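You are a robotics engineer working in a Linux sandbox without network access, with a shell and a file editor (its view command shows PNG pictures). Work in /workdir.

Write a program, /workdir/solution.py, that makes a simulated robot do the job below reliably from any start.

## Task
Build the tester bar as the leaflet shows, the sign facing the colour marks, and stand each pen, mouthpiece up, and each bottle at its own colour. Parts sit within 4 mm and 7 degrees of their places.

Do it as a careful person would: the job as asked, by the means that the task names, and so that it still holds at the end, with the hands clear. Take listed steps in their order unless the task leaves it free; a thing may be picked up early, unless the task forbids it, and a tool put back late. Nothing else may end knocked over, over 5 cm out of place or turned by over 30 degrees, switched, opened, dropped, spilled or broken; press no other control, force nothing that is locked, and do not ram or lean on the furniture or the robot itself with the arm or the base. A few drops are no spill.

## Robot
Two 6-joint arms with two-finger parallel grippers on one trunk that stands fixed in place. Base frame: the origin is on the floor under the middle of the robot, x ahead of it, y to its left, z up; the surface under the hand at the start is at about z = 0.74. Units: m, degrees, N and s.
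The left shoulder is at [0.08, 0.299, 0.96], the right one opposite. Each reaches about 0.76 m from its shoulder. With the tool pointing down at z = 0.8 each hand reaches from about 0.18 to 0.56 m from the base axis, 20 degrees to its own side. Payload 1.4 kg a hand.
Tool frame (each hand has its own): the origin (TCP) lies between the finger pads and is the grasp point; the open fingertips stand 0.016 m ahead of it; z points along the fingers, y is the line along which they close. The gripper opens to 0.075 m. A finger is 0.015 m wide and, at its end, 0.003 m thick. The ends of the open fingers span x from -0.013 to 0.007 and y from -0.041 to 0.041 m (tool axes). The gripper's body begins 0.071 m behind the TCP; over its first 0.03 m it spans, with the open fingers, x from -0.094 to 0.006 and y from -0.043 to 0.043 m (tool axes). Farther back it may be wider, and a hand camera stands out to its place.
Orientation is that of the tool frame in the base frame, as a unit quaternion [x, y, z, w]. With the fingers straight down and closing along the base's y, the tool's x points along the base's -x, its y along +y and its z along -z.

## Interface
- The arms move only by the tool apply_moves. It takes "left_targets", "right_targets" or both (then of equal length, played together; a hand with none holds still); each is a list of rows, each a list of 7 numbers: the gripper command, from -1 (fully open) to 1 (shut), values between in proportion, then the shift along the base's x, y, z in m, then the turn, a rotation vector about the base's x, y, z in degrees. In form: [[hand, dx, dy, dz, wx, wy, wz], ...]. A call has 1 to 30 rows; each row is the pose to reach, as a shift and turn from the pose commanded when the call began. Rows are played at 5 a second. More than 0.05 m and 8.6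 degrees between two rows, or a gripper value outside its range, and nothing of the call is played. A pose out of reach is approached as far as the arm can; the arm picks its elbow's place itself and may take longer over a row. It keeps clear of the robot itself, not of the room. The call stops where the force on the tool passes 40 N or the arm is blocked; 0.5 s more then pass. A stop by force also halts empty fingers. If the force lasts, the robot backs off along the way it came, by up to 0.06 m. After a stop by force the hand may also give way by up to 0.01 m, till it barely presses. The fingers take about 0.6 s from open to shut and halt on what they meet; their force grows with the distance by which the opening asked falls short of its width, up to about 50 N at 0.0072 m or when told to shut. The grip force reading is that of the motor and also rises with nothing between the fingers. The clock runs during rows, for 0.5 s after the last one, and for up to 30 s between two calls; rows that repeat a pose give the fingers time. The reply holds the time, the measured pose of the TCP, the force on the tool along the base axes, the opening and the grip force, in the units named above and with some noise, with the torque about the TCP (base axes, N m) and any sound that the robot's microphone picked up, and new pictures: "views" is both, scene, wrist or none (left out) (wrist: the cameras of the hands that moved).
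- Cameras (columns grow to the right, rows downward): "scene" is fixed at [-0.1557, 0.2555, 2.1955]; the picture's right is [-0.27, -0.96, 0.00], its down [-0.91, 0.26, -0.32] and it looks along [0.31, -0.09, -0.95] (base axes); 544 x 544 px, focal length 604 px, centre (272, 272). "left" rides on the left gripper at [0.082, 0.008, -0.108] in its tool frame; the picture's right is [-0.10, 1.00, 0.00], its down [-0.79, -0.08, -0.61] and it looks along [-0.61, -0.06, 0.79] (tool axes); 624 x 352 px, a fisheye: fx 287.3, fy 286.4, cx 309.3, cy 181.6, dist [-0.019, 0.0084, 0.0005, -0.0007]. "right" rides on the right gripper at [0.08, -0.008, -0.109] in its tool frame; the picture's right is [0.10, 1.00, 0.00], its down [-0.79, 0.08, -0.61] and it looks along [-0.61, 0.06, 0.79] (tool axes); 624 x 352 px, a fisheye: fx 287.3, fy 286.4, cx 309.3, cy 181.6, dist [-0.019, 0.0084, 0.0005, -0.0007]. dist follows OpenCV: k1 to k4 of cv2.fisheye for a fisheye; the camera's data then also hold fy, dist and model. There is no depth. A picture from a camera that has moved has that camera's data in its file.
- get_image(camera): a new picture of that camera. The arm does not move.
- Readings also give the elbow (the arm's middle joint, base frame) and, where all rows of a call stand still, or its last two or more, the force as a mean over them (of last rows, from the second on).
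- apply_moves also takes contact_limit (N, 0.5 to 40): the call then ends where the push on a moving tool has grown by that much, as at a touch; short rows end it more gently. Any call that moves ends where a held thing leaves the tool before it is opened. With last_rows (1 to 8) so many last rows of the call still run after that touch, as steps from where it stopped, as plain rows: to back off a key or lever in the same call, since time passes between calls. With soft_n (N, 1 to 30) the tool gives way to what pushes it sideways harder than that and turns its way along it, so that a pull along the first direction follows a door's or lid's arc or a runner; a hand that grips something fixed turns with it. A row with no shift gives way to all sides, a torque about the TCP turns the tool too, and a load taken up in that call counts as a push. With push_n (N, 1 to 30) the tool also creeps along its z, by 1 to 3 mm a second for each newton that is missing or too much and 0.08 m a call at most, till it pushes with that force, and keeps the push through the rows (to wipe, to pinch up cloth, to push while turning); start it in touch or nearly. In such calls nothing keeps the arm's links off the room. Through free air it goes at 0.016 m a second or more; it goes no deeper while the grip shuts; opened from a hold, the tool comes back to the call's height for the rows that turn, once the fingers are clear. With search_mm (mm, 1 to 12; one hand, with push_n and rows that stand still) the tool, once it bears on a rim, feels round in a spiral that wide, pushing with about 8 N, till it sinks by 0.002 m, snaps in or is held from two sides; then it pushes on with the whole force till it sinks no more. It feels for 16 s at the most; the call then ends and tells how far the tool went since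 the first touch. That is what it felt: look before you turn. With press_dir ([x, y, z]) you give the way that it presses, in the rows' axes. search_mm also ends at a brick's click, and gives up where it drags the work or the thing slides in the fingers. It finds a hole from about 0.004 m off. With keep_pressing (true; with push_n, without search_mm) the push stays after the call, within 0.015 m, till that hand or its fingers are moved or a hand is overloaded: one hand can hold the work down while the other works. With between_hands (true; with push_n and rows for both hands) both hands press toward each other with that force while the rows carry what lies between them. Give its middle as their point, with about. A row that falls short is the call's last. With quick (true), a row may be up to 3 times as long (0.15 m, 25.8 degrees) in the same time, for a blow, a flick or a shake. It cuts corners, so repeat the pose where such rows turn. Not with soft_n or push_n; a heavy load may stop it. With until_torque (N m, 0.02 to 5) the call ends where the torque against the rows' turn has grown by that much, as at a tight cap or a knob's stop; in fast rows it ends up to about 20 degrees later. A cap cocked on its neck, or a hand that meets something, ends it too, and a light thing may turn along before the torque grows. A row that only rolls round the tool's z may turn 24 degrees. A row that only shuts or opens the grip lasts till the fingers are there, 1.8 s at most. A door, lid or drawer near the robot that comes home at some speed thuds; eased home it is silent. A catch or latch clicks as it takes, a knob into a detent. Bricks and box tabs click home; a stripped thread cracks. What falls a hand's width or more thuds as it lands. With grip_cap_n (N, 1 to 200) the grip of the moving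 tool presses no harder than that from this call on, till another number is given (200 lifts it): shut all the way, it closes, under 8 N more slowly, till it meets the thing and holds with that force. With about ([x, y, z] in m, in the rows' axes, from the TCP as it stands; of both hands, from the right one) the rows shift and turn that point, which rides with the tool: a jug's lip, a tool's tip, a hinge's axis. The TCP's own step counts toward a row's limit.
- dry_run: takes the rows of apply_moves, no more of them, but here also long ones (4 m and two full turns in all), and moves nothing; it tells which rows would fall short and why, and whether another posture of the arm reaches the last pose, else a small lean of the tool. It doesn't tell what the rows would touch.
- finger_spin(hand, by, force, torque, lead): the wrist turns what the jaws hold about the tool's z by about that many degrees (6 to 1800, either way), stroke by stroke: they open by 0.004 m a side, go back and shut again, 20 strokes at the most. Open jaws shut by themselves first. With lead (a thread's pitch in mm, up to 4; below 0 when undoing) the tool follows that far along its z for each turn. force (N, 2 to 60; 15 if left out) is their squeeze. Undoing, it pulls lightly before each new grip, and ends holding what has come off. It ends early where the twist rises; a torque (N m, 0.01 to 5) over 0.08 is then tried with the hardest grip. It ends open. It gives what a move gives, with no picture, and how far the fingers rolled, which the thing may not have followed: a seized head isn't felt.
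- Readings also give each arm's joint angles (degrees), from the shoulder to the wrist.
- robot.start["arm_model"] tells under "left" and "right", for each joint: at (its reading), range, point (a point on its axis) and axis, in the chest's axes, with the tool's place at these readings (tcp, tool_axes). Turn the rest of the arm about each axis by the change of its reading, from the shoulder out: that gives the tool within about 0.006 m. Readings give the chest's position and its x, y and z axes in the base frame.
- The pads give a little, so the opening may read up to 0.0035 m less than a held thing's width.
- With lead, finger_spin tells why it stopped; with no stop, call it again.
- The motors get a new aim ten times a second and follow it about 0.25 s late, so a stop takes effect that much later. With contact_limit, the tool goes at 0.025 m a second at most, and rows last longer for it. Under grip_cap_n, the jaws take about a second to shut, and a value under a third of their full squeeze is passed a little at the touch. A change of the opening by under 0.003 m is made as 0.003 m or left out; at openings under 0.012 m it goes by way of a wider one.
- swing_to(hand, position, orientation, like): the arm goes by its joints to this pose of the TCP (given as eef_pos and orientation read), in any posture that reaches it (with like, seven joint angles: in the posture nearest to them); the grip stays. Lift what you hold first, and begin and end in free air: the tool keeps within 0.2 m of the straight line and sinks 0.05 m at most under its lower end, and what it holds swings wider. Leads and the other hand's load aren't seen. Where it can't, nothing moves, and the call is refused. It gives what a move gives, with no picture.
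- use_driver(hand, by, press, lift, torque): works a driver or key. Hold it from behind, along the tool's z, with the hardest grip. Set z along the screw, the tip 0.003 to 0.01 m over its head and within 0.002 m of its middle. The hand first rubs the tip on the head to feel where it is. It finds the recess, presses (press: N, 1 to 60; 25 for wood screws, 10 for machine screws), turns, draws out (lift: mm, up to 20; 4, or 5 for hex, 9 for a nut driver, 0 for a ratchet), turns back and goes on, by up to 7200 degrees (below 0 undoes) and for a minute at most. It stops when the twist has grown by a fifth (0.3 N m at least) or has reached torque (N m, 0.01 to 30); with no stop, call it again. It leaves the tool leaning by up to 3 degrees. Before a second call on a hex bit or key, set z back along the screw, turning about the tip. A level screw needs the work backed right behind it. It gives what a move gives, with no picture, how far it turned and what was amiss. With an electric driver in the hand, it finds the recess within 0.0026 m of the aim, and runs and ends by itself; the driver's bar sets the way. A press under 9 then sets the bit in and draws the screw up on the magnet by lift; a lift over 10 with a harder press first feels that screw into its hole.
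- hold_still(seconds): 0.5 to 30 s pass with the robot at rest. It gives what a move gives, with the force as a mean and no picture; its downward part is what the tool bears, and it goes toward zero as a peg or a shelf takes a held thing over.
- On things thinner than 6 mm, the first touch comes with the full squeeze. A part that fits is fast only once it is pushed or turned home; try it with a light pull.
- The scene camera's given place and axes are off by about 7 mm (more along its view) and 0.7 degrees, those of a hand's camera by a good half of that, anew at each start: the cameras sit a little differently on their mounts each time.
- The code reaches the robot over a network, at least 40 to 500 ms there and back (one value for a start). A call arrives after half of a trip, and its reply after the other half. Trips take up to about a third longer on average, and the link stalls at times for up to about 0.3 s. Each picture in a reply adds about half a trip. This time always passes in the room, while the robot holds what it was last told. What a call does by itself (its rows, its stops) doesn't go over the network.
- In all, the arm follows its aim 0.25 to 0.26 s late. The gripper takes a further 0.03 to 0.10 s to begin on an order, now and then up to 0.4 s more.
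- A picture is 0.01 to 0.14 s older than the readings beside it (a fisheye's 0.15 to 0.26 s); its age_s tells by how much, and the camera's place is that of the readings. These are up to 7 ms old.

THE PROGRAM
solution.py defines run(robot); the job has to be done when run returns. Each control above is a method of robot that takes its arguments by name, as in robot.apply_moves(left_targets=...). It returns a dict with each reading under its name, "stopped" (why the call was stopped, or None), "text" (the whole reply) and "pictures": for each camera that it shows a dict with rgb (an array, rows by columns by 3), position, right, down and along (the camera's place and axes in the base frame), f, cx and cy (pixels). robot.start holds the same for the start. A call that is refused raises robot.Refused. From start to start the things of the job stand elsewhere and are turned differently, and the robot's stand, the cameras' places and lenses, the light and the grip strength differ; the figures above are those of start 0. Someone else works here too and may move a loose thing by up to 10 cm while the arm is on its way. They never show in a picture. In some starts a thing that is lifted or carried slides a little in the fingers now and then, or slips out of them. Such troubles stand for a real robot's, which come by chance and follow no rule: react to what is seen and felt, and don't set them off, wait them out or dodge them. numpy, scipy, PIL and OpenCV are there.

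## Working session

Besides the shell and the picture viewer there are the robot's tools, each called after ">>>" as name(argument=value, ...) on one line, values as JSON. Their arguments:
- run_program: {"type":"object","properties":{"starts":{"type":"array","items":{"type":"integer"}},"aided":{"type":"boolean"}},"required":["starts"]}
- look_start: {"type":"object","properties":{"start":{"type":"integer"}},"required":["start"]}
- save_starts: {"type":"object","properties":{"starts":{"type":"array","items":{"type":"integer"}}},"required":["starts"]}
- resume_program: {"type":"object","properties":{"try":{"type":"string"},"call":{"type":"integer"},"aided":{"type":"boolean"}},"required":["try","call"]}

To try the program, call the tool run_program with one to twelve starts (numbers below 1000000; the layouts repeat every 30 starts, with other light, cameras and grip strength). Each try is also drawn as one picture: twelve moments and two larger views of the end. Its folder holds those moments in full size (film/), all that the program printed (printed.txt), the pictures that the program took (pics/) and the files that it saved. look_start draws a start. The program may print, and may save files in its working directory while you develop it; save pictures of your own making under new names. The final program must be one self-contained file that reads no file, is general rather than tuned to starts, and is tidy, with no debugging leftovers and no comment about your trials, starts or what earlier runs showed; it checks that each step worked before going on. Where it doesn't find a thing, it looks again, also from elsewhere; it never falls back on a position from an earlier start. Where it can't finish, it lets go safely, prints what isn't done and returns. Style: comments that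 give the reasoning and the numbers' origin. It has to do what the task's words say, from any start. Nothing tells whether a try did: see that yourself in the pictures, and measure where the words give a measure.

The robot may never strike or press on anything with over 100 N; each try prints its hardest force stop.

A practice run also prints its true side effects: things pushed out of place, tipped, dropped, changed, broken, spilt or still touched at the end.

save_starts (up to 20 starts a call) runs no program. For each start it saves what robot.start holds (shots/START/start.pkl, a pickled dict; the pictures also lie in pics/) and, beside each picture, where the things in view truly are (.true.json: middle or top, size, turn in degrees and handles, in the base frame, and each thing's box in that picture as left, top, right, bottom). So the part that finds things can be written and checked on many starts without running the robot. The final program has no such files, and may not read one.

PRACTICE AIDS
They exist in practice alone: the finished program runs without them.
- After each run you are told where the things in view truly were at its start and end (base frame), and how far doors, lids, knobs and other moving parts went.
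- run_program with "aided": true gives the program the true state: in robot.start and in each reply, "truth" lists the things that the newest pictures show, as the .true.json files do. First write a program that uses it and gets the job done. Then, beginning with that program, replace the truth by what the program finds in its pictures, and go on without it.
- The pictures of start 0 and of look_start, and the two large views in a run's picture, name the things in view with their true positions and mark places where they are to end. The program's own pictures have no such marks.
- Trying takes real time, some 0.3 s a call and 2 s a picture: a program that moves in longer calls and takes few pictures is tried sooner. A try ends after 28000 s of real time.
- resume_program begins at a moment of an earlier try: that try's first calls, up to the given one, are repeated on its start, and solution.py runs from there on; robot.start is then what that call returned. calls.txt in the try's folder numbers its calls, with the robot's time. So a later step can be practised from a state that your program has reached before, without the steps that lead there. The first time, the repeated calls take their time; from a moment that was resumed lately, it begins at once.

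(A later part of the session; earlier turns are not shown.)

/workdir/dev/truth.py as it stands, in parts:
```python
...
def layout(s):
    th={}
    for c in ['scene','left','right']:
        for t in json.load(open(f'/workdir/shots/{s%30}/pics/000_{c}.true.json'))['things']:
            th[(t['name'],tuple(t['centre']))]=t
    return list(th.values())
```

```bash
cd /workdir && cat src/0*.py 2>/dev/null; cat src/10_geom.py src/20_shapes.py
```

```text
import itertools

import cv2
import numpy as np
from scipy.optimize import linear_sum_assignment
from scipy.spatial import ConvexHull
from scipy.spatial.transform import Rotation

MM = 0.001
DEG = np.pi / 180
TABLE_Z = 0.74  # given with the robot's data; refined from the pictures
SIDES = {"left": 1, "right": -1}


class Trouble(Exception):
    """A step did not work and cannot be retried from where it stands."""


# ---------------------------------------------------------------- poses (4 x 4 matrices)

def pose(rotation=np.eye(3), position=(0, 0, 0)):
    T = np.eye(4)
    T[:3, :3], T[:3, 3] = rotation, position
    return T


def shift(x=0.0, y=0.0, z=0.0):
    return pose(position=(x, y, z))


def turn(axis, degrees):
    i, j = {"x": (1, 2), "y": (2, 0), "z": (0, 1)}[axis]
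    T = np.eye(4)
    T[i, i] = T[j, j] = np.cos(degrees * DEG)
    T[j, i] = np.sin(degrees * DEG)
    T[i, j] = -T[j, i]
    return T


def flat(x, y, yaw, z=0.0):
    return shift(x, y, z) @ turn("z", yaw)


def inverse(T):
    return pose(T[:3, :3].T, -T[:3, :3].T @ T[:3, 3])


def apply(T, points):
    return np.asarray(points) @ T[:3, :3].T + T[:3, 3]


def nudge(step):
    """Pose from a shift (m) and a rotation vector (rad)."""
    return pose(cv2.Rodrigues(np.array(step[3:], float))[0], step[:3])


def rotation_vector(T):
    return Rotation.from_matrix(T[:3, :3]).as_rotvec()


def blend(A, B, part):
    """The pose that part of the way along the straight line from A to B."""
    rotation = nudge(np.r_[0, 0, 0, rotation_vector(B @ inverse(A)) * part]) @ A
    return pose(rotation[:3, :3], A[:3, 3] + (B[:3, 3] - A[:3, 3]) * part)


def apart(A, B):
    """Distance (m) and angle (degrees) between two poses."""
    cosine = (np.sum(A[:3, :3] * B[:3, :3]) - 1) / 2
    return np.linalg.norm(A[:3, 3] - B[:3, 3]), np.arccos(np.clip(cosine, -1, 1)) / DEG


def yaw_of(T):
    return np.arctan2(T[1, 0], T[0, 0]) / DEG


def tilt_of(T):
    return np.arccos(np.clip(T[2, 2], -1, 1)) / DEG


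def wrap(degrees):
    return (degrees + 180) % 360 - 180


def unit(vectors):
    return vectors / (np.linalg.norm(vectors, axis=-1, keepdims=True) + 1e-12)


DOWN = pose(np.diag([-1.0, 1.0, -1.0]))  # fingers straight down, closing along y


def hand(position, yaw=0.0, pitch=0.0, roll=0.0):
    """Tool pose whose fingers lean from straight down by pitch, toward the heading yaw."""
    return shift(*position) @ turn("z", yaw) @ turn("y", -pitch) @ turn("x", roll) @ DOWN


# ---------------------------------------------------------------- the arm's kinematics

# Link lengths and joint ranges are those of robot.start["arm_model"], turned into the posture
# with the upper arm upright, the forearm level and the tool down. The third of the seven
# joint readings belongs to no joint and is left out.
SHOULDER = np.array([0.06, 0.3, 0.96])
SHOULDER_OFFSET, UPPER_ARM, FOREARM, WRIST_LINK = 0.02, 0.264, (0.245, 0.06), 0.0741
WRIST_IN_TOOL = np.array([-0.044, 0.0, -0.1663])
# The elbow is straight at 14 degrees; near there a millimetre takes degrees, so 26 counts as its limit.
JOINT_MIN = np.array([-148.0, -88, 26, -88, 2, -118])
JOINT_MAX = np.array([173.0, 118, 175, 88, 178, 118])


def shoulder(side):
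    return SHOULDER * [1, SIDES[side], 1]


def heading(side, point):
    """Direction (degrees) in which the arm's first axis sees a point."""
    away = np.asarray(point)[:2] - shoulder(side)[:2]
    return np.arctan2(away[1], away[0]) / DEG


def link_frames(side, q):
    """Frames of the six joints and of the tool."""
    s = SIDES[side]
    steps = [shift(*shoulder(side)) @ turn("z", -s * q[0]),
             shift(SHOULDER_OFFSET) @ turn("y", q[1]),
             shift(z=UPPER_ARM) @ turn("y", q[2] - 90),
             shift(FOREARM[0], 0, FOREARM[1]) @ turn("y", q[3] - 90),
             shift(z=-WRIST_LINK) @ turn("x", s * (q[4] - 90)),
             turn("z", s * q[5]),
             DOWN @ shift(*-WRIST_IN_TOOL)]
    return list(itertools.accumulate(steps, np.matmul))


def forward(side, q):
    return link_frames(side, q)[-1]


def joint_twists(side, q):
    """Per radian of each joint (columns): the velocity at the origin and the spin."""
    s, frames = SIDES[side], link_frames(side, q)
    axes = np.array([sign * F[:3, k] for F, (sign, k) in
                     zip(frames, [(-s, 2), (1, 1), (1, 1), (1, 1), (s, 0), (s, 2)])])
    origins = np.array([F[:3, 3] for F in frames[:6]])
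    return np.hstack([np.cross(origins, axes), axes]).T


def solve_joints(side, T):
    """Joint angles (elbow up) for a tool pose; out of reach, those of the stretched arm."""
    s = SIDES[side]
    wrist = apply(T, WRIST_IN_TOOL) - shoulder(side)
    azimuth = np.arctan2(wrist[1], wrist[0]) / DEG
    M = turn("z", -azimuth) @ T @ DOWN
    pitch = np.arctan2(M[0, 2], M[2, 2])
    out = np.hypot(wrist[0], wrist[1]) - SHOULDER_OFFSET + WRIST_LINK * np.sin(pitch)
    up = wrist[2] + WRIST_LINK * np.cos(pitch)
    forearm = np.hypot(*FOREARM)
    cosine = (out ** 2 + up ** 2 - UPPER_ARM ** 2 - forearm ** 2) / (2 * UPPER_ARM * forearm)
    bend = np.arccos(min(max(cosine, -1), 1))
    lean = np.arctan2(out, up) - np.arctan2(forearm * np.sin(bend), UPPER_ARM + forearm * np.cos(bend))
    elbow = bend + np.arctan2(FOREARM[1], FOREARM[0])
    return np.array([-s * azimuth, lean / DEG, elbow / DEG, 180 + (pitch - lean - elbow) / DEG,
                     90 - s * np.arcsin(min(max(M[1, 2], -1), 1)) / DEG, s * np.arctan2(M[1, 0], M[1, 1]) / DEG])


def joint_room(q):
    """Degrees to the nearest joint limit."""
    return min((q - JOINT_MIN).min(), (JOINT_MAX - q).min())


def tool_jacobian(side, q, point):
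    """Velocity of a point on the tool and its spin, per radian of each joint."""
    twists = joint_twists(side, q)
    return np.vstack([twists[:3] + np.cross(twists[3:].T, point).T, twists[3:]])



# ---------------------------------------------------------------- the things, as convex solids

# Sizes are in mm, measured from the hand cameras' pictures. Colours are typical RGB values;
# only their ratios are used, so the light and the camera's cast do not matter.
TABLE = (170, 182, 155)
WOOD, BLOCK, HOLE, SLOT = (205, 155, 100), (165, 118, 72), (115, 80, 48), (60, 42, 26)
DARK, WHITE, SILVER, IVORY = (52, 52, 54), (228, 224, 216), (180, 178, 168), (205, 195, 170)
COLOURS = {"brown": (112, 72, 50), "green": (50, 145, 95), "yellow": (222, 190, 75),
           "red": (170, 52, 58), "blue": (58, 88, 160)}  # in the leaflet's order
UNREAD = (115, 105, 90)  # stands for a colour that has not been read yet

BASE_HEIGHT = 21.5
PITCH = 40.0  # from hole to hole
PEN_ROW, BOTTLE_ROW = 9.8, -32.4
SLOT_X, SLOT_Y = 112.0, 21.9
PANEL_BODY, TAB_TOP, PANEL_TOP = 62.0, 74.5, 88.0
TAB_Y, FORK_Y = -12.0, 22.0
PEN_RADIUS, PEN_LENGTH = 7.0, 128.0
BOTTLE_RADIUS, BOTTLE_HEIGHT = 11.0, 62.0
SIGN_HEIGHT, NOTCH = 88.0, 8.0


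class Solid:
    """A convex piece of one colour, with sample points along its edges."""

    def __init__(self, corners, colour, print_only=False, role=None, edges=True):
        corners = np.array(corners, float) * MM
        self.colour, self.print_only, self.role = colour, print_only, role
        hull = ConvexHull(corners)
        _, first, face = np.unique(hull.equations.round(5) + 0.0, axis=0, return_index=True, return_inverse=True)
        self.normals, self.offsets = hull.equations[first, :3], -hull.equations[first, 3]
        self.corners = corners[hull.vertices]
        self.centre = (corners.min(0) + corners.max(0)) / 2
        self.radius = np.linalg.norm(corners - self.centre, axis=1).max()
        samples = []  # point, step along the edge, the two faces' normals
        for i, k in itertools.product(range(len(face) if edges else 0), range(3)):
            j = hull.neighbors[i, k]
            if i < j and face[i] != face[j]:
                a, b = corners[np.delete(hull.simplices[i], k)]
                n = int(np.ceil(np.linalg.norm(b - a) / (1.5 * MM)))
                samples += [[a + (b - a) * (m + 0.5) / n, (b - a) / n, self.normals[face[i]], self.normals[face[j]]]
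                            for m in range(n)]
        self.samples = np.reshape(samples, (-1, 4, 3))

    def distance(self, points):
        """Signed distance of points from the surface (a little too short off the corners)."""
        return (points @ self.normals.T - self.offsets).max(-1)


def box(x, y, z, colour, **options):
    return Solid(list(itertools.product(x, y, z)), colour, **options)


def ring(radius, z, x=0.0, y=0.0):
    angles = np.arange(20) * 18 * DEG  # 20 corners, 0.6 % out, straddle the true circle
    return [(x + 1.006 * radius * np.cos(a), y + 1.006 * radius * np.sin(a), z) for a in angles]


def drum(radius, z, colour, x=0.0, y=0.0, **options):
    return Solid(ring(radius, z[0], x, y) + ring(radius, z[1], x, y), colour, **options)


def span(middle, half):
    return middle - half, middle + half


def printed(z):
    """Holes and prints are drawn as patches that stand a hair proud of their face."""
    return z - 1.5, z + 0.03


def base_shape():
    """Origin in the middle of the top; the colour marks lie toward -y."""
    solids = [box(span(0, 130), span(0, 60), (-BASE_HEIGHT, 0), WOOD)]
    for k, name in enumerate(COLOURS):
        x = (k - 2) * PITCH
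        solids += [drum(7.4, printed(0), HOLE, x, PEN_ROW, print_only=True),
                   drum(11.3, printed(0), HOLE, x, BOTTLE_ROW, print_only=True),
                   box(span(x, 16), (-58.5, -47.7), printed(0), COLOURS[name], print_only=True, role=k)]
    return solids + [box(span(x, 3.1), span(SLOT_Y, 30.3), printed(0), SLOT, print_only=True)
                     for x in (-SLOT_X, SLOT_X)]


def panel_shape():
    """Origin in the middle of the foot; the fork lies toward +y."""
    def tongue(middle, half, top):
        rings = [(PANEL_BODY - 2, 0), (top - 1.5, 0), (top, 0.8)]  # chamfered tip
        return Solid([(x, y, z) for z, cut in rings for x in span(0, 3 - cut) for y in span(middle, half - cut)], DARK)
    return [box(span(0, 3), span(0, 30), (0, PANEL_BODY), DARK), tongue(TAB_Y, 8, TAB_TOP),
            tongue(FORK_Y - 5.25, 2.75, PANEL_TOP), tongue(FORK_Y + 5.25, 2.75, PANEL_TOP)]


def shelf_shape():
    """Origin in the middle of the underside."""
    gap = (95, 90, 75)
    return ([box(span(0, 124), span(0, 21), (0, 6), WHITE)]
            + [drum(7.5, printed(6), gap, k * PITCH, print_only=True) for k in range(-2, 3)]
            + [box(span(x, 3.4), span(0, 8.4), printed(6), gap, print_only=True) for x in (-SLOT_X, SLOT_X)])


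def sign_shape():
    """Origin in the middle of the lower edge; the print faces -y."""
    face = (200, 197, 190)
    solids = [box(span(0, 124), span(0, 2), (NOTCH, SIGN_HEIGHT), face)]
    solids += [box(x, span(0, 2), (0, NOTCH + 1), face) for x in ((-124, -115.5), (-108.5, 108.5), (115.5, 124))]
    return solids + [box(span((k - 2) * PITCH, 17), (-2.03, -0.5), (29.5, 53.5), colour, print_only=True)
                     for k, colour in enumerate(COLOURS.values())]


def pen_shape():
    """Origin in the middle of the foot."""
    bands = [(0, 3, SILVER), (3, 58.5, UNREAD), (58.5, 73.8, SILVER), (73.8, 106, UNREAD), (106, 112, SILVER)]
    return ([drum(PEN_RADIUS - 0.3, (low, high), colour, role=0 if colour is UNREAD else None) for low, high, colour in bands]
            + [drum(4.2, (112, PEN_LENGTH - 0.7), (35, 35, 35))])


def bottle_shape(colour):
    """Origin in the middle of the foot."""
    radius = BOTTLE_RADIUS - 0.2  # round things darken toward their outline and so look a little thinner
    return [drum(radius, (0.5, 3.5), IVORY), drum(radius, (3.5, 36), colour, role=0),
            Solid(ring(radius, 36) + ring(radius, 39.5) + ring(7.7, 43), IVORY),
            drum(7.3, (43, BOTTLE_HEIGHT - 1.5), colour, role=0)]


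def block_shape(length, width, height):
    return [box(span(0, length / 2), span(0, width / 2), (0, height), BLOCK)]


def rest_shape():
    return [box(span(x, 6), span(0, 30), (0, 14), BLOCK) for x in (-60, 60)]


def leaflet_shape():
    """An A3 board that leans back by 31 degrees. Origin on the table, under its lower edge."""
    def patch(x, up, thick, colour, **options):
        return Solid(apply(shift(z=8) @ turn("x", -31), list(itertools.product(x, thick, up))), colour,
                     edges=False, **options)
    prints = [((-197, -30), (272, 290), (130, 128, 122))]
    for x, upper, lower in zip((-150, -50, 50, 150), (1.0, 0.5, 0.5, 0.6), (0.6, 0.7, 1.4, 1.0)):
        prints += [(span(x, 40), up, np.array([215, 212, 200]) - ink * np.array([85, 108, 128]))
                   for up, ink in (((165, 202), upper), ((35, 85), lower))]
    return ([patch(span(0, 210), (0, 297), (0, 4), (215, 212, 200))]
            + [patch(x, up, (-0.1, 1), colour, print_only=True) for x, up, colour in prints])


# The finger's sections from its tip back: tool z, the span in tool x, the thickness.
FINGER = [(16, -6, 6.5, 2.7), (-1, -19, 7.5, 4.2), (-30, -40, 8, 13.5), (-42, -58, 9, 21), (-66, -92, 10, 26)]


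def finger_shape(sign):
    """Origin on the gripping face; the finger's back lies toward sign * y."""
    def section(z, low, high, thick):
        return [(x, sign * y, z) for x in (low, high) for y in (0, thick)]
    return [Solid(section(*a) + section(*b), DARK, edges=b[0] >= -30) for a, b in zip(FINGER, FINGER[1:])]


def palm_shape():
    return [box((-94, 8), span(0, 46), (-100, -66), DARK, edges=False)]
```

```bash
cd /workdir && cat src/30_vision.py
```

```text
# ---------------------------------------------------------------- pictures

def sample(image, pixels):
    """Bilinear look-up of any number of pixel positions."""
    points = pixels.reshape(-1, 2).astype(np.float32)
    grid = np.vstack([points, np.zeros((1024 - len(points) % 1024, 2), np.float32)]).reshape(-1, 1024, 2)
    values = cv2.remap(image, grid, None, cv2.INTER_LINEAR).reshape(-1, *image.shape[2:])
    return values[:len(points)].reshape(*pixels.shape[:-1], *image.shape[2:])


def tones(rgb):
    """Log brightness and two log colour ratios: gain and cast only add a constant to each.

    Shade changes brightness far more than hue, so the ratios count for more."""
    mix = np.array([[0.3, 0.3, 0.3], [1.4, -1.4, 0.0], [0.5, 0.5, -1.0]], np.float32)
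    return np.log(np.asarray(rgb, np.float32) + 15) @ mix.T


class Picture:
    """One picture, with its lens and the node of the camera that took it."""

    def __init__(self, data, camera):
        self.camera, self.rgb = camera, np.asarray(data["rgb"])
        self.focal = np.array([data["f"], data.get("fy", data["f"])])
        self.middle, self.dist = np.array([data["cx"], data["cy"]]), data.get("dist")
        self.smooth = cv2.GaussianBlur(self.rgb.astype(np.float32), (0, 0), 0.7)  # takes the grain off
        self.usable = np.zeros(self.rgb.shape[:2], np.float32)
        self.usable[3:-3, 3:-3] = 1
        if self.dist is not None:  # the fisheye's image circle ends some 305 px from its middle
            rows, columns = np.indices(self.usable.shape)
            self.usable[np.hypot(columns - self.middle[0], rows - self.middle[1]) > 1.03 * self.focal[0]] = 0

    def stretch(self, angle):
        return 1 + angle ** 2 * np.polyval(self.dist[::-1], angle ** 2)

    def project(self, points):
        """Pixels of points that are given in the camera's frame."""
        if self.dist is None:
            return points[..., :2] / np.maximum(points[..., 2:], MM) * self.focal + self.middle
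        across = np.hypot(points[..., 0], points[..., 1]) + 1e-12
        angle = np.arctan2(across, points[..., 2])
        return points[..., :2] * (angle * self.stretch(angle) / across)[..., None] * self.focal + self.middle

    def pixels(self, points):
        return self.project(apply(inverse(self.camera.world), points))

    def rays(self, pixels):
        """Directions of the pixels' rays in the base frame."""
        xy = (pixels - self.middle) / self.focal
        rays = unit(np.c_[xy, np.ones(len(xy))])
        if self.dist is not None:
            angle = radius = np.linalg.norm(xy, axis=1)
            for _ in range(4):
                angle = radius / self.stretch(angle)
            rays = np.c_[unit(xy) * np.sin(angle)[:, None], np.cos(angle)]
        return rays @ self.camera.world[:3, :3].T


def camera_pose(data):
    u, _, v = np.linalg.svd(np.array([data["right"], data["down"], data["along"]]).T)
    return pose(u @ v, data["position"])


# ---------------------------------------------------------------- what the program believes

def frame_twists(T):
    """Shifts along and turns about a frame's axes, as columns of velocity at the origin and spin."""
    x, y, z = T[:3, 3]
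    twists = np.zeros((6, 6))
    twists[:3, :3] = twists[3:, 3:] = T[:3, :3]
    twists[:3, 3:] = np.array([[0, -z, y], [z, 0, -x], [-y, x, 0]]) @ T[:3, :3]
    return twists


class Node:
    """A frame that hangs on a parent frame, with or without a shape."""

    def __init__(self, name, parent=None, local=np.eye(4), solids=()):
        self.name, self.parent, self.local, self.solids = name, parent, local, list(solids)
        self.slots = None  # where its six unknowns sit in the filter, if it has any
        self.colour, self.lost = None, False
        if solids:
            self.corners = np.vstack([s.corners for s in solids])
            self.centre = (self.corners.min(0) + self.corners.max(0)) / 2
            self.radius = np.linalg.norm(self.corners - self.centre, axis=1).max()
            self.samples = np.vstack([s.samples for s in solids])

    @property
    def world(self):
        return self.local if self.parent is None else self.parent.world @ self.local

    def lineage(self):
        return [self] + (self.parent.lineage() if self.parent else [])

    def twists(self):
        """How each unknown moves the frame."""
        return frame_twists(self.world)

    def get(self):
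        return self.local

    def put(self, saved, step):
        self.local = saved if step is None else saved @ nudge(step)

    def paint(self, name, role=0):
        self.colour = name
        for solid in self.solids:
            if solid.role == role:
                solid.colour = COLOURS[name]


class Joints(Node):
    """The tool's frame: the joints' readings plus an unknown lasting offset and an unknown play."""

    def __init__(self, side):
        self.side, self.readings, self.errors = side, np.zeros(6), np.zeros(12)
        super().__init__(side + " tool")

    @property
    def offsets(self):
        return (self.errors[:6] + self.errors[6:]) / DEG

    @property
    def angles(self):
        return self.readings + self.offsets

    def read(self, readings):
        self.readings = readings
        self.local = forward(self.side, self.angles)

    def twists(self):
        return np.tile(joint_twists(self.side, self.angles), 2)

    def get(self):
        return self.errors

    def put(self, saved, step):
        self.errors = saved if step is None else saved + step
        self.read(self.readings)


def spread(mm, degrees):
    return np.r_[np.broadcast_to(mm, 3) * MM, np.broadcast_to(degrees, 3) * DEG]


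def cast(bodies, origin, rays):
    """For each ray the distance, the body's index (or -1) and the shaded colour of its first hit."""
    depth, owner = np.full(len(rays), np.inf), np.full(len(rays), -1)
    colour = np.tile(np.array(TABLE, float), (len(rays), 1))

    def through(directions, centre, radius):
        return directions @ centre >= np.sqrt(max(centre @ centre - radius ** 2, 0)) - 1e9 * (centre @ centre < radius ** 2)

    for index, body in enumerate(bodies):
        T = body.world
        near = np.flatnonzero(through(rays, apply(T, body.centre) - origin, body.radius))
        start, directions = apply(inverse(T), origin), rays[near] @ T[:3, :3]
        for solid in body.solids if len(near) else ():
            inside = through(directions, solid.centre - start, solid.radius)
            slope = directions[inside] @ solid.normals.T + 1e-12
            crossing = (solid.offsets - solid.normals @ start) / slope
            entries = np.where(slope < 0, crossing, -np.inf)
            entry, which = entries.max(1), near[inside]
            hit = (entry > 0) & (entry < np.where(slope > 0, crossing, np.inf).min(1)) & (entry < depth[which])
            upward = solid.normals[entries[hit].argmax(1)] @ T[2, :3]
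            depth[which[hit]], owner[which[hit]] = entry[hit], index
            colour[which[hit]] = np.outer(0.8 + 0.2 * upward, solid.colour)  # the light comes from above
    return depth, owner, colour


class Edges:
    """The points of the bodies' edges that a picture should show, and the contrast to expect there."""

    def __init__(self, picture, bodies, wanted):
        eye, parts = picture.camera.world[:3, 3], []
        for index, body in enumerate(bodies):
            if body not in wanted or not len(body.samples):
                continue
            T = body.world
            point, step, one, other = body.samples.transpose(1, 0, 2)
            toward = apply(inverse(T), eye) - point
            faces = (np.sum(one * toward, 1) > 0).astype(int) + (np.sum(other * toward, 1) > 0)
            keep = (faces == 1) | ((faces == 2) & (np.sum(one * other, 1) < 0.5))  # outlines and sharp creases
            pixel = picture.pixels(apply(T, point))
            along = picture.pixels(apply(T, point + step)) - pixel
            # Thin them out evenly to one in 4 px, as nearer ones would tell the same.
            keep &= np.arange(len(point)) * 0.618034 % 1 < np.linalg.norm(along, axis=1) / 4
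            keep &= sample(picture.usable, pixel) > 0.99
            parts.append(np.c_[np.full(keep.sum(), index), point[keep], apply(T, point[keep]), pixel[keep], unit(along[keep])])
        data = np.vstack([np.zeros((0, 11))] + parts)
        pixel, along = data[:, 7:9], data[:, 9:11]
        across = along[:, ::-1] * [-1, 1]
        # Rays on the edge and to both sides of it tell whether it is hidden and what borders it.
        rays = picture.rays(np.vstack([pixel + k * across for k in (0, -1.3, 1.3, -4, 4)]))
        depth, owner, colour = (a.reshape(5, len(data), *a.shape[1:]) for a in cast(bodies, eye, rays))
        distance = np.linalg.norm(data[:, 4:7] - eye, axis=1)
        contrast = colour[2] - colour[1]
        keep = (depth[0] > distance - 0.7 * MM) & (np.linalg.norm(contrast, axis=1) > 22)
        keep &= ~((owner[1:] != data[:, 0]) & (depth[1:] < distance - 12 * MM)).any(0)  # too near a nearer outline
        self.bodies, self.owner, self.points = bodies, data[keep, 0].astype(int), data[keep, 1:4]
        self.along, self.across, self.contrast = along[keep], across[keep], unit(contrast[keep])

    def world(self):
        poses = np.array([body.world for body in self.bodies])[self.owner]
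        return np.einsum("nij,nj->ni", poses[:, :3, :3], self.points) + poses[:, :3, 3]

    def measure(self, picture, reach):
        """Where the picture shows each point's edge, up to reach px across it, and whether it does."""
        pixel = picture.pixels(self.world())
        steps = np.arange(-reach - 1, reach + 1.01, 0.5)
        line = pixel[:, None] + steps[:, None] * self.across[:, None]
        profile = sum(sample(picture.smooth, line + k * self.along[:, None]) for k in (-1, 0, 1)) / 3
        slope = profile[:, 2:] - profile[:, :-2]
        strength = np.linalg.norm(slope, axis=2)
        fitting = np.einsum("nsc,nc->ns", slope, self.contrast) > 0.1 * strength
        # Grain makes slopes of up to about 3 levels a pixel; beyond 20, more is no surer.
        middle = strength[:, 1:-1]
        peaks = (middle >= strength[:, 2:]) & (middle > strength[:, :-2]) & (middle > 3.5) & fitting[:, 1:-1]
        merit = peaks * np.minimum(middle, 20) * np.exp(-(steps[2:-2] / reach) ** 2)
        best, rows = merit.argmax(1), np.arange(len(pixel))
        before, at, after = (strength[rows, best + k] for k in range(3))
        offset = steps[best + 2] + 0.25 * (before - after) / np.minimum(before - 2 * at + after, -1e-6)
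        return pixel + offset[:, None] * self.across, merit.max(1) > 0


class Template:
    """How some bodies and a rim round them should look in a picture: points with their tones."""

    def __init__(self, picture, family, others=(), rays=350):
        eye = picture.camera.world[:3, 3]
        corners = np.vstack([apply(body.world, body.corners) for body in family])
        pixels = picture.pixels(corners)
        low, high = np.clip([pixels.min(0), pixels.max(0)], -60, np.add(picture.usable.shape[::-1], 60))
        area = min(ConvexHull(pixels, qhull_options="QJ").volume, np.prod(high - low))
        self.step = step = max(0.8, np.sqrt(area / rays))
        grid = np.stack(np.meshgrid(*[np.arange(a - 4 * step, b + 4 * step, step) for a, b in zip(low, high)]), -1)
        directions = picture.rays(grid.reshape(-1, 2))
        depth, owner, colour = cast([*family, *others], eye, directions)
        own = (owner >= 0) & (owner < len(family))
        keep = cv2.dilate(own.reshape(grid.shape[:2]).astype(np.uint8), np.ones((7, 7))).ravel() > 0
        depth = np.where(own, depth, np.median(depth[own]) if own.any() else 1)
        self.picture, self.points = picture, (eye + directions * depth[:, None])[keep]
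        self.tones = cv2.GaussianBlur(tones(colour).reshape(*grid.shape[:2], 3), (0, 0), 0.6).reshape(-1, 3)[keep]

    def scores(self, image, usable, shifts, spins=None):
        """For each small move of the bodies, the share of their contrast that the picture bears out."""
        if not len(self.points):
            return np.zeros(len(shifts))
        view = inverse(self.picture.camera.world)
        points = apply(view, self.points).astype(np.float32)
        if spins is not None:
            middle = points.mean(0)
            turns = Rotation.from_rotvec(spins @ view[:3, :3].T).as_matrix().astype(np.float32)
            points = (points - middle) @ turns.transpose(0, 2, 1) + middle
        where = self.picture.project(points + (shifts @ view[:3, :3].T).astype(np.float32)[:, None])
        seen, weight = sample(image, where), sample(usable, where)
        total = weight.sum(1) + 1e-6
        weighted = seen * weight[..., None]
        seen_mean, own_mean = weighted.sum(1) / total[:, None], weight @ self.tones / total[:, None]
        both = weighted.reshape(len(seen), -1) @ self.tones.ravel() / total - np.sum(seen_mean * own_mean, 1)
        seen_power = np.einsum("mnc,mnc->m", weighted, seen) / total - np.sum(seen_mean ** 2, 1)
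        own_power = weight @ np.sum(self.tones ** 2, 1) / total - np.sum(own_mean ** 2, 1)
        in_view = np.minimum(1, weight.mean(1) / 0.5)  # half of the thing is enough to know it by
        return 2 * both / (seen_power + own_power + 1e-3) * in_view


def uncovered(picture, bodies):
    """Mask of the usable pixels that none of these bodies covers."""
    height, width = picture.usable.shape
    pixels = np.stack(np.meshgrid(np.arange(1.5, width, 4), np.arange(1.5, height, 4)), -1)
    _, owner, _ = cast(bodies, picture.camera.world[:3, 3], picture.rays(pixels.reshape(-1, 2)))
    free = (owner < 0).astype(np.float32).reshape(pixels.shape[:2])
    return picture.usable * cv2.resize(free, (width, height), interpolation=cv2.INTER_NEAREST)


def tint(picture, bodies, body, role):
    """Median tones of the pixels that show a body's coloured patch, or None if it is hidden."""
    patches = [solid for solid in body.solids if solid.role == role]
    corners = picture.pixels(apply(body.world, np.vstack([solid.corners for solid in patches])))
    pixels = np.stack(np.meshgrid(*np.linspace(corners.min(0), corners.max(0), 24).T), -1).reshape(-1, 2)
    colour = patches[0].colour
    for solid in patches:
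        solid.colour = (0, 0, 0)  # black marks the patch's pixels in the rendering
    shown = ~cast(bodies, picture.camera.world[:3, 3], picture.rays(pixels))[2].any(1)
    for solid in patches:
        solid.colour = colour
    shown &= sample(picture.usable, pixels) > 0.99
    return np.median(tones(sample(picture.smooth, pixels[shown])), 0) if shown.sum() >= 25 else None


def name_colours(tints):
    """The colours' names for five tints; as each occurs once, their common cast can be taken off."""
    known = tones(list(COLOURS.values()))
    cost = np.linalg.norm((tints - np.mean(tints, 0))[:, None] - (known - known.mean(0)), axis=2)
    return [list(COLOURS)[k] for k in linear_sum_assignment(cost ** 2)[1]]


SHOWN = 0.55  # a thing in its place shows 0.7 or more of its edges; by chance some 0.3 are met


class Belief:
    """All frames with one joint covariance: an iterated Kalman filter fed by edges in pictures.

    The same picture thus places the things and calibrates the arm and the camera's mount."""

    def __init__(self):
        self.nodes, self.covariance = [], np.zeros((0, 0))
        self.random = np.random.default_rng(0)

    def add(self, node, sigma=None):
        self.nodes.append(node)
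        if sigma is not None:
            node.slots = len(self.covariance) + np.arange(len(sigma))
            self.covariance = np.pad(self.covariance, (0, len(sigma)))
            self.forget(node.slots, sigma)
        return node

    def forget(self, slots, sigma):
        self.covariance[slots, :] = self.covariance[:, slots] = 0
        self.covariance[slots, slots] = np.square(sigma)

    def loosen(self, node, sigma, frame=None):
        """Allow for an unseen move of a node, along its own axes or those of another frame."""
        moves = np.linalg.solve(node.twists(), frame_twists(node.world if frame is None else frame)) * sigma
        self.covariance[np.ix_(node.slots, node.slots)] += moves @ moves.T

    def hang(self, node, parent, world, sigma):
        """Put a node at a new place, on a new parent."""
        node.parent, node.local = parent, inverse(parent.world) @ world
        self.forget(node.slots, sigma)

    def rehang(self, node, parent):
        """Hand a node over to a new parent where it is, with all that is known of it."""
        change = np.eye(len(self.covariance))
        change[node.slots] = np.linalg.solve(node.twists(), self.twists(node, parent))
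        self.covariance = change @ self.covariance @ change.T
        node.parent, node.local = parent, inverse(parent.world) @ node.world

    def twists(self, node, other):
        """How the unknowns move one node as seen from another."""
        H = np.zeros((6, len(self.covariance)))
        for sign, frames in ((1, node.lineage()), (-1, other.lineage())):
            for frame in frames:
                if frame.slots is not None:
                    H[:, frame.slots] += sign * frame.twists()
        return H

    def bodies(self):
        """The things whose places are known, and the hands."""
        return [node for node in self.nodes if node.solids and not any(n.lost for n in node.lineage())]

    def family(self, root):
        return [node for node in self.nodes if node.solids and root in node.lineage() and (node is root or not node.lost)]

    def save(self):
        return {node: node.get() for node in self.nodes if node.slots is not None}

    def restore(self, saved, step=None):
        for node, value in saved.items():
            node.put(value, None if step is None else step[node.slots])

    def jacobian(self, picture, edges):
        """The edge points' pixels, and how the unknowns move them across their edges."""
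        points = edges.world()
        pixel = picture.pixels(points)
        gradient = np.stack([np.sum((picture.pixels(points + 1e-5 * e) - pixel) * edges.across, 1) / 1e-5
                             for e in np.eye(3)], 1)
        wrench = np.c_[gradient, np.cross(points, gradient)]
        J = np.zeros((len(points), len(self.covariance)))
        for index in np.unique(edges.owner):
            own = edges.owner == index
            J[own] = wrench[own] @ self.twists(edges.bodies[index], picture.camera)
        return pixel, J

    def fit(self, picture, wanted, step=None):
        """Try fitting bodies to a picture's edges, beginning with a step of the unknowns.

        Returns the share of edges that the picture shows (of each body, and of all under None),
        and the step and covariance that accept would take."""
        bodies, saved = self.bodies(), self.save()
        step, covariance = np.zeros(len(self.covariance)) if step is None else step, self.covariance
        self.restore(saved, step)
        shares = dict.fromkeys([None, *wanted], 0.0)
        for reaches in ((5, 3), (2,), (1.5,)):
            edges = Edges(picture, bodies, wanted)
            if len(edges.owner) < 12:
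                break
            for reach in reaches:
                targets, found = edges.measure(picture, reach)
                for _ in range(2):
                    # Neighbouring points share their errors, so each counts as if it were 1 px unsure,
                    # and misses of more than a third of the reach count for little.
                    pixel, J = self.jacobian(picture, edges)
                    miss = np.sum((targets - pixel) * edges.across, 1)
                    weight = found / (1 + (3 * miss / reach) ** 2)
                    information = J.T @ (J * weight[:, None])
                    covariance = np.linalg.solve(np.eye(len(step)) + self.covariance @ information, self.covariance)
                    step = covariance @ (J.T @ (weight * (miss + J @ step)))
                    self.restore(saved, step)
            close = found & (np.abs(np.sum((targets - picture.pixels(edges.world())) * edges.across, 1)) < 1)
            shares[None] = close.mean()
            for body in wanted:
                own = edges.owner == bodies.index(body)
                shares[body] = close[own].mean() if own.sum() >= 12 else np.nan
            wanted = [body for body in wanted if shares[body] >= SHOWN - 0.15]
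            if not wanted:
                break
        self.restore(saved)
        return shares, step, (covariance + covariance.T) / 2

    def accept(self, step, covariance):
        self.restore(self.save(), step)
        self.covariance = covariance

    def align(self, picture, root, hands):
        """The step of the unknowns, within their uncertainty, that best lines a thing up with a picture.

        Edges are only found within 5 px; this cross-entropy search over tones closes larger gaps."""
        family = self.family(root)
        others = [body for body in self.bodies() if body not in family + hands]
        template = Template(picture, family, others, 600)
        if not len(template.points):
            return None
        usable = uncovered(picture, [body for body in hands if body not in family])
        middle = template.points.mean(0)
        H = frame_twists(shift(*-middle)) @ self.twists(root, picture.camera)
        variance, axes = np.linalg.eigh(H @ self.covariance @ H.T)
        sigma = np.sqrt(np.maximum(variance, 1e-12))
        mean, scatter, image = np.zeros(6), 2 * np.eye(6), tones(picture.smooth)
        per_metre = picture.focal[0] / np.linalg.norm(middle - picture.camera.world[:3, 3])
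        for count in (800, 300, 200, 200, 150, 150, 150):
            draws = self.random.multivariate_normal(mean, scatter, count)
            moves = (draws * sigma) @ axes.T
            blur = np.clip(0.2 * per_metre * moves[:, :3].std(0).max(), 0.5 * template.step, 2 * template.step)
            scores = template.scores(cv2.GaussianBlur(image, (0, 0), blur), usable, moves[:, :3], moves[:, 3:])
            best = draws[np.argsort(0.002 * np.sum(draws ** 2, 1) - scores)[:20]]
            mean, scatter = best[:10].mean(0), 0.9 * np.cov(best.T) + 0.15 * scatter
        return self.covariance @ H.T @ axes @ (mean / sigma)

    def search(self, picture, root, middle, reach, yaws, count=1):
        """The places within reach of middle where the picture looks most like a thing on the table.

        Returns (score, pose) pairs, best first."""
        kept, start, family = root.local, root.world, self.family(root)
        size = np.ptp(np.vstack([apply(inverse(start) @ body.world, body.corners) for body in family]), axis=0)
        distance = np.linalg.norm(np.r_[middle, TABLE_Z] - picture.camera.world[:3, 3])
        pixel = distance / picture.focal[0]
        grid = max(1.3 * pixel, np.sort(size)[1] / 7)
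        usable = uncovered(picture, [body for body in self.bodies() if body not in family])
        # A template holds as long as the line of sight changes by no more than some 7 degrees.
        counts = np.ceil(np.array(reach) / (0.12 * distance)).astype(int)
        half = reach / counts
        tiles = itertools.product(*[m + h * np.arange(1 - n, n, 2) for m, h, n in zip(middle, half, counts)])

        def scan(image, centre, yaw, half, grid, rays):
            world = shift(*centre - start[:2, 3]) @ start @ turn("z", yaw)
            root.local = inverse(root.parent.world) @ world
            moves = np.array([(x, y, 0) for x in np.arange(-half[0], half[0] + grid / 2, grid)
                              for y in np.arange(-half[1], half[1] + grid / 2, grid)])
            scores = Template(picture, family, rays=rays).scores(image, usable, moves)
            return scores.max(), shift(*moves[scores.argmax()]) @ world, yaw

        fine = tones(picture.smooth)
        coarse = cv2.GaussianBlur(fine, (0, 0), 0.4 * grid / pixel)
        found = [scan(coarse, np.array(tile), yaw, half, grid, 120) for tile in tiles for yaw in yaws]
        turns = np.linspace(-0.5, 0.5, 5) * (yaws[1] - yaws[0]) if len(yaws) > 1 else [0]
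        results = [max((scan(fine, world[:2, 3], yaw + k, (grid, grid), grid / 4, 400) for k in turns),
                       key=lambda result: result[0])[:2]
                   for _, world, yaw in sorted(found, key=lambda result: -result[0])[:count + 4]]
        root.local = kept
        return sorted(results, key=lambda result: -result[0])[:count]
```

```bash
cd /workdir && cat src/35_bench.py dev/tscene.py build.py dev/core0.py dev/truth.py
```

```text
# ---------------------------------------------------------------- the things on the table

def on_table(mm, degrees):
    """Uncertainty of a thing that stands on the table."""
    return spread((mm, mm, 0.1), (0.03, 0.03, degrees))


class Bench(Belief):
    """The job's things. Those that stand on the table are roots; the parts hang on their stands."""

    def __init__(self):
        super().__init__()
        # The scene camera's error (7 mm, and 0.7 degrees over 1.4 m) shifts all that it sees alike.
        # So the camera and the things hang on one frame, and a closer look at one corrects them all.
        self.table = self.add(Node("table", None, shift(0.4, 0.1, TABLE_Z)), spread((20, 20, 0.5), (0, 0, 1)))
        self.roots = []
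        self.leaflet = self.root("leaflet", leaflet_shape())
        self.base = self.root("base", base_shape(), BASE_HEIGHT)
        # The stands' holes are 12 mm deep or more and leave the parts a play of some 2 degrees.
        stand = self.root("panel block", block_shape(120, 76, 18))
        self.panels = [self.part("side panel", stand, (x, 0, 6), panel_shape(), spread((0.5, 0.5, 0.1), (0.2, 1.2, 0.3)))
                       for x in (-30, 30)]
        stand = self.root("shelf rest", rest_shape())
        self.shelf = self.part("shelf", stand, (0, 0, 14), shelf_shape(), on_table(1.5, 1))
        stand = self.root("sign block", block_shape(120, 50, 18))
        self.sign = self.part("sign", stand, (0, 0, 6), sign_shape(), spread((1, 0.5, 0.1), (2, 0.1, 0.3)))
        stand = self.root("pen block", block_shape(220, 48, 27))
        self.pens = [self.part("pen", stand, (45 * k, 0, 6), pen_shape(), spread((0.5, 0.5, 0.1), (1, 1, 0)))
                     for k in range(-2, 3)]
        self.bottles = [self.root("bottle", bottle_shape(colour)) for colour in COLOURS.values()]
        for bottle, name in zip(self.bottles, COLOURS):
            bottle.colour = name

    def root(self, name, solids, height=0.0):
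        node = self.add(Node(name, self.table, turn("z", -90) @ shift(z=height * MM), solids), on_table(0, 0))
        node.lost = True
        self.roots.append(node)
        return node

    def part(self, name, stand, place, solids, sigma):
        return self.add(Node(name, stand, shift(*np.array(place) * MM), solids), sigma)

    def stand(self, root, world, mm, degrees):
        self.hang(root, self.table, world, on_table(mm, 0 if root.name == "bottle" else degrees))
        root.lost = False

    def sweep(self, picture, middle, reach):
        """Search a picture for the lost things, the large ones first, as they hide false matches."""
        for root in self.roots:
            if root.lost and root not in self.bottles:
                score, world = self.search(picture, root, middle, reach, np.arange(-180, 180, 12))[0]
                print(root.name, round(float(score), 2), end='; ')
                if score > 0.5:
                    self.stand(root, world, 5, 2.5)
        # Brown and red are alike, so no bottle takes a place that suits another one better.
        found = [(score, k, world) for k, bottle in enumerate(self.bottles) if bottle.lost
                 for score, world in self.search(picture, bottle, middle, reach, [0], 3)]
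        taken = []
        for score, k, world in sorted(found, key=lambda match: -match[0]):
            if self.bottles[k].lost and all(apart(world, other)[0] > 2 * BOTTLE_RADIUS * MM for other in taken):
                print(self.bottles[k].colour, round(float(score), 2), end='; ')
            if score > 0.45 and self.bottles[k].lost and all(apart(world, other)[0] > 2 * BOTTLE_RADIUS * MM for other in taken):
                self.stand(self.bottles[k], world, 5, 0)
                taken.append(world)
import sys; sys.path.insert(0,'/workdir/dev')
from sol import *
import pickle,time
from truth import layout
np.set_printoptions(precision=1,suppress=True,linewidth=170)
BOT=dict(zip(COLOURS,['tobacco','menthol','vanilla','cherry','blueberry']))
def truth_of(B,s):
    T=layout(s); at=lambda n:[t for t in T if t['name']==n]
    p=at('side panel'); out={B.base:at('tester bar base')[0],B.panels[0].parent:dict(centre=(np.array(p[0]['centre'])+p[1]['centre'])/2,yaw=p[0]['yaw']),B.shelf.parent:at('pen shelf')[0],B.sign.parent:at('sign')[0],B.pens[0].parent:dict(at('blue tester pen')[0])}
    out[B.pens[0].parent]['yaw']=wrap(out[B.pens[0].parent]['yaw']+180)
    for b in B.bottles: out[b]=at(BOT[b.colour]+' tester bottle')[0]
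    return out
if __name__=='__main__':
  for s in map(int,sys.argv[1:]):
    d=pickle.load(open(f'shots/{s}/start.pkl','rb'))['pictures']['scene']; B=Bench(); t=time.time()
    pic=Picture(d,Node('scene',B.table,inverse(B.table.world)@camera_pose(d)))
    print(s,end=': '); B.sweep(pic,(.47,.13),(.32,.65))
    print('\n   %.0fs'%(time.time()-t),' | '.join('LOST' if r.lost else '%d %d'%tuple((r.world[:2,3]-t_['centre'][:2])*1000)+('' if r.name=='bottle' else ' %d'%wrap(yaw_of(r.world)-t_['yaw'])) for r,t_ in truth_of(B,s).items()),'leaflet',B.leaflet.world[:2,3]*1000,round(yaw_of(B.leaflet.world)),flush=True)
import glob,sys
src=''.join(open(f).read() for f in sorted(glob.glob('/workdir/src/*.py')))
open('/workdir/dev/sol.py','w').write(src)
if len(sys.argv)>1:
    open('/workdir/solution.py','w').write(src+(open(sys.argv[1]).read() if sys.argv[1]!='final' else ''))
import numpy as np, cv2, pickle
from scipy.spatial.transform import Rotation as Rot
def rx(a): a=np.radians(a); c,s=np.cos(a),np.sin(a); return np.array([[1,0,0],[0,c,-s],[0,s,c]])
def ry(a): a=np.radians(a); c,s=np.cos(a),np.sin(a); return np.array([[c,0,s],[0,1,0],[-s,0,c]])
def rz(a): a=np.radians(a); c,s=np.cos(a),np.sin(a); return np.array([[c,-s,0],[s,c,0],[0,0,1]])
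def pose(R=np.eye(3),p=(0,0,0)):
    T=np.eye(4); T[:3,:3]=R; T[:3,3]=p; return T
def inv(T): return pose(T[:3,:3].T,-T[:3,:3].T@T[:3,3])
def app(T,P): return np.asarray(P)@T[:3,:3].T+T[:3,3]
def rotv(w): return cv2.Rodrigues(np.asarray(w,float))[0]
def logv(R): return Rot.from_matrix(R).as_rotvec()
DOWN=np.diag([-1.,1,-1])
def tool(p,yaw=0,pitch=0,roll=0): return pose(rz(yaw)@ry(-pitch)@rx(roll)@DOWN,p)
SG={'left':1,'right':-1}
LO=np.array([-148,-88,2,-88,2,-118.]);HI=np.array([173,118,175,88,178,118.])
L2=np.hypot(.245,.06); A2=np.degrees(np.arctan2(.06,.245))
def ik(side,T):
    s=SG[side]; W=app(T,[-.044,0,-.1663])-[.06,.3*s,.96]
    az=np.degrees(np.arctan2(W[1],W[0])); M=rz(-az)@T[:3,:3]@DOWN
    b=np.degrees(np.arcsin(np.clip(-M[1,2],-1,1))); a=np.degrees(np.arctan2(M[0,2],M[2,2])); c=np.degrees(np.arctan2(M[1,0],M[1,1]))
    r=np.hypot(W[0],W[1])-.02+.0741*np.sin(np.radians(a)); z=W[2]+.0741*np.cos(np.radians(a))
    d=np.hypot(r,z); ce=(d*d-.264**2-L2**2)/(2*.264*L2)
    e=np.arccos(np.clip(ce,-1,1)); q2=np.degrees(np.arctan2(r,z)-np.arctan2(L2*np.sin(e),.264+L2*np.cos(e))); q4=np.degrees(e)+A2
    return np.array([-s*az,q2,q4,a+180-q2-q4,90+s*b,s*c]), .264+L2-d
def frames(side,q):
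    s=SG[side]; F=[]; T=pose(rz(-s*q[0]),[.06,.3*s,.96]); F.append(T)
    T=T@pose(ry(q[1]),[.02,0,0]); F.append(T)
    T=T@pose(ry(q[2]-90),[0,0,.264]); F.append(T)
    T=T@pose(ry(q[3]-90),[.245,0,.06]); F.append(T)
    T=T@pose(rx(s*(q[4]-90)),[0,0,-.0741]); F.append(T)
    T=T@pose(rz(s*q[5])); F.append(T)
    F.append(T@pose(DOWN,[-.044,0,-.1663])); return F
def fk(side,q): return frames(side,q)[-1]
def ok(side,T,m=3):
    q,sl=ik(side,T); return sl>0.006 and (q>LO+m).all() and (q<HI-m).all()
def rd(r,side): return pose(Rot.from_quat(r[side+'_orientation']).as_matrix(),r[side+'_eef_pos'])
def jq(r,side): return np.array(r[side+'_joint angles'])[[0,1,3,4,5,6]]
def campose(p):
    R=np.array([p['right'],p['down'],p['along']]).T; u,_,v=np.linalg.svd(R); return pose(u@v,p['position'])
def proj(p,X):
    X=np.asarray(X); f=np.array([p['f'],p.get('fy',p['f'])]); c=np.array([p['cx'],p['cy']])
    if 'dist' not in p: return X[...,:2]/X[...,2:]*f+c
    r=np.hypot(X[...,0],X[...,1])+1e-12; t=np.arctan2(r,X[...,2]); k=p['dist']; t2=t*t
    return X[...,:2]*(t*(1+t2*(k[0]+t2*(k[1]+t2*(k[2]+t2*k[3]))))/r)[...,None]*f+c
def unproj(p,u):
    x=(np.asarray(u,float)-[p['cx'],p['cy']])/[p['f'],p.get('fy',p['f'])]
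    if 'dist' not in p: d=np.concatenate([x,np.ones_like(x[...,:1])],-1); return d/np.linalg.norm(d,axis=-1,keepdims=True)
    r=np.linalg.norm(x,axis=-1)+1e-12; t=r.copy(); k=p['dist']
    for _ in range(6): t2=t*t; t=r/(1+t2*(k[0]+t2*(k[1]+t2*(k[2]+t2*k[3]))))
    return np.concatenate([x*(np.sin(t)/r)[...,None],np.cos(t)[...,None]],-1)
class Arm:
    def __init__(s,robot,side,log):
        s.r=robot; s.side=side; s.last=robot.start; s.T=rd(robot.start,side); s.g=-1; s.log=log
    def go(s,T,g=None,views=None,hold=2,step=0.04,joint=True,**kw):
        if g is not None: s.g=g
        q0,_=ik(s.side,s.T); q1,_=ik(s.side,T)
        if not ok(s.side,T,1): print('not reachable',q1.round(),_); return
        n=int(max(1,np.ceil(np.linalg.norm(T[:3,3]-s.T[:3,3])/step),np.ceil(np.degrees(np.linalg.norm(logv(T[:3,:3]@s.T[:3,:3].T)))/7),np.ceil(abs(q1-q0).max()/8)))
        if joint: P=[fk(s.side,q0+(q1-q0)*k/n) for k in range(1,n+1)]
        else: P=[pose(rotv(logv(T[:3,:3]@s.T[:3,:3].T)*k/n)@s.T[:3,:3],s.T[:3,3]+(T[:3,3]-s.T[:3,3])*k/n) for k in range(1,n+1)]
        P+=[T]*hold
        while P:
            C,P=P[:25],P[25:]
            rows=[[s.g,*(A[:3,3]-s.T[:3,3]),*np.degrees(logv(A[:3,:3]@s.T[:3,:3].T))] for A in C]
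            k=dict(kw); k[s.side+'_targets']=rows
            if views and not P: k['views']=views
            r=s.r.apply_moves(**k); s.T=C[-1]; s.last=r
        M=rd(r,s.side)
        print(len(s.log),s.side,T[:3,3].round(3),'err',((M[:3,3]-T[:3,3])*1000).round(1),np.degrees(logv(M[:3,:3]@T[:3,:3].T)).round(1),r['stopped'],jq(r,s.side),r[s.side+'_wrist_force'],r[s.side+'_grip_width'],[l for l in r['text'].split('\n') if 'reach' in l or 'sound' in l])
        r['cmd']=T; r['side']=s.side; s.log.append(r)
        return r
import json
def layout(s):
    th={}
    for c in ['scene','left','right']:
        for t in json.load(open(f'/workdir/shots/{s%30}/pics/000_{c}.true.json'))['things']:
            th[(t['name'],tuple(t['centre']))]=t
    return list(th.values())
```

View /workdir/start0/pics/000_scene.png

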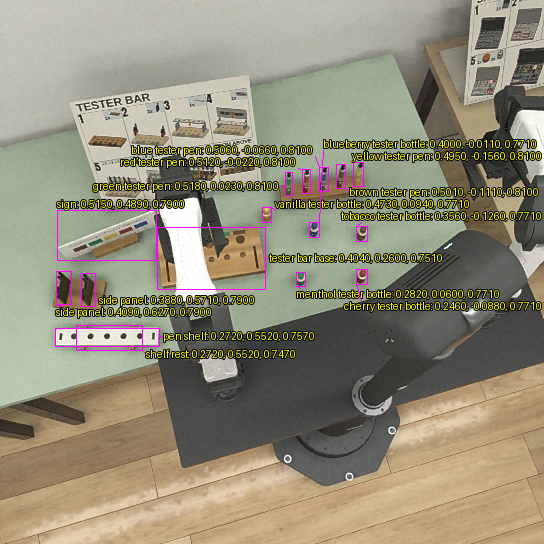

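```bash
cd /workdir && ls v runs runs/* | head -120; cat sheet.py; python3 -c "
import sys; sys.path.insert(0,'dev')
from truth import layout
for t in layout(0): print(t)
"
```

```text
runs:
002_start1
004_start1
005_start1
006_start1
007_start1
008_start1
009_start1

runs/002_start1:
pics

runs/004_start1:
calls.txt
film
film.png
log.pkl
pics
printed.txt
solution.py

runs/005_start1:
calls.txt
film
film.png
log.pkl
pics
printed.txt
solution.py

runs/006_start1:
calls.txt
film
film.png
log.pkl
out.txt
pics
printed.txt
solution.py

runs/007_start1:
calls.txt
film
film.png
log.pkl
out.txt
pics
printed.txt
solution.py

runs/008_start1:
calls.txt
film
film.png
log.pkl
out.txt
pics
printed.txt
solution.py

runs/009_start1:
calls.txt
film
film.png
log.pkl
out.txt
pics
printed.txt
solution.py

v:
a.png
b.png
c.png
mont0.png
mont1.png
mont2.png
mont3.png
mont4.png
s1.png
import sys, cv2, numpy as np
# usage: sheet.py out cols scale files...
out,cols,sc=sys.argv[1],int(sys.argv[2]),float(sys.argv[3]); ims=[]
for f in sys.argv[4:]:
    im=cv2.imread(f)
    if 'left' in f or 'right' in f: im=im[::-1,::-1].copy()
    im=cv2.resize(im,None,fx=sc,fy=sc,interpolation=cv2.INTER_CUBIC if sc>1 else cv2.INTER_AREA)
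    cv2.putText(im,f.split('/')[-1][:-4],(5,18),0,0.6,(0,255,255),2); ims.append(im)
h=max(i.shape[0] for i in ims); w=max(i.shape[1] for i in ims)
ims=[np.pad(i,((0,h-i.shape[0]),(0,w-i.shape[1]),(0,0))) for i in ims]
while len(ims)%cols: ims.append(np.zeros_like(ims[0]))
cv2.imwrite(out,np.vstack([np.hstack(ims[i:i+cols]) for i in range(0,len(ims),cols)]))
{'name': 'tester bar base', 'centre': [0.404, 0.26, 0.751], 'size': [0.26, 0.12, 0.022], 'yaw': 83.0, 'tilt': 0, 'foot_top_z': [0.74, 0.761], 'box': [539, 132, 614, 207]}
{'name': 'side panel', 'centre': [0.409, 0.627, 0.79], 'size': [0.006, 0.06, 0.088], 'yaw': -111.0, 'tilt': 0, 'foot_top_z': [0.746, 0.834], 'box': [623, 190, 631, 201]}
{'name': 'side panel', 'centre': [0.388, 0.571, 0.79], 'size': [0.006, 0.06, 0.088], 'yaw': -111.0, 'tilt': 0, 'foot_top_z': [0.746, 0.834], 'box': [622, 172, 631, 197]}
{'name': 'pen shelf', 'centre': [0.272, 0.552, 0.757], 'size': [0.248, 0.042, 0.006], 'yaw': -106.0, 'tilt': 0, 'foot_top_z': [0.754, 0.76]}
{'name': 'sign', 'centre': [0.515, 0.489, 0.79], 'size': [0.248, 0.004, 0.088], 'yaw': -82.0, 'tilt': 2, 'foot_top_z': [0.746, 0.834], 'box': [572, 203, 629, 242]}
{'name': 'brown tester pen', 'centre': [0.501, -0.111, 0.81], 'size': [0.014, 0.014, 0.128], 'yaw': 83.0, 'tilt': 0, 'foot_top_z': [0.746, 0.874], 'box': [446, 208, 486, 267]}
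{'name': 'tobacco tester bottle', 'centre': [0.356, -0.126, 0.771], 'size': [0.022, 0.022, 0.062], 'yaw': -65.0, 'tilt': 0, 'foot_top_z': [0.74, 0.802], 'box': [465, 119, 498, 153]}
{'name': 'green tester pen', 'centre': [0.518, 0.023, 0.81], 'size': [0.014, 0.014, 0.128], 'yaw': 83.0, 'tilt': 0, 'foot_top_z': [0.746, 0.874], 'box': [495, 214, 535, 267]}
{'name': 'menthol tester bottle', 'centre': [0.282, 0.06, 0.771], 'size': [0.022, 0.022, 0.062], 'yaw': -105.0, 'tilt': 0, 'foot_top_z': [0.74, 0.802], 'box': [554, 100, 585, 128]}
{'name': 'yellow tester pen', 'centre': [0.495, -0.156, 0.81], 'size': [0.014, 0.014, 0.128], 'yaw': 83.0, 'tilt': 0, 'foot_top_z': [0.746, 0.874], 'box': [427, 205, 458, 247]}
{'name': 'vanilla tester bottle', 'centre': [0.473, 0.094, 0.771], 'size': [0.022, 0.022, 0.062], 'yaw': -2.0, 'tilt': 0, 'foot_top_z': [0.74, 0.802], 'box': [523, 188, 546, 217]}
{'name': 'red tester pen', 'centre': [0.512, -0.022, 0.81], 'size': [0.014, 0.014, 0.128], 'yaw': 83.0, 'tilt': 0, 'foot_top_z': [0.746, 0.874], 'box': [481, 212, 521, 267]}
{'name': 'cherry tester bottle', 'centre': [0.246, -0.088, 0.771], 'size': [0.022, 0.022, 0.062], 'yaw': -165.0, 'tilt': 0, 'foot_top_z': [0.74, 0.802], 'box': [506, 56, 545, 86]}
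{'name': 'blue tester pen', 'centre': [0.506, -0.066, 0.81], 'size': [0.014, 0.014, 0.128], 'yaw': 83.0, 'tilt': 0, 'foot_top_z': [0.746, 0.874], 'box': [464, 210, 505, 268]}
{'name': 'blueberry tester bottle', 'centre': [0.4, -0.011, 0.771], 'size': [0.022, 0.022, 0.062], 'yaw': 156.0, 'tilt': 0, 'foot_top_z': [0.74, 0.802], 'box': [506, 153, 533, 183]}
{'name': 'shelf rest', 'centre': [0.272, 0.552, 0.747], 'size': [0.16, 0.06, 0.014], 'yaw': -106.0, 'tilt': 0, 'foot_top_z': [0.74, 0.754]}
```

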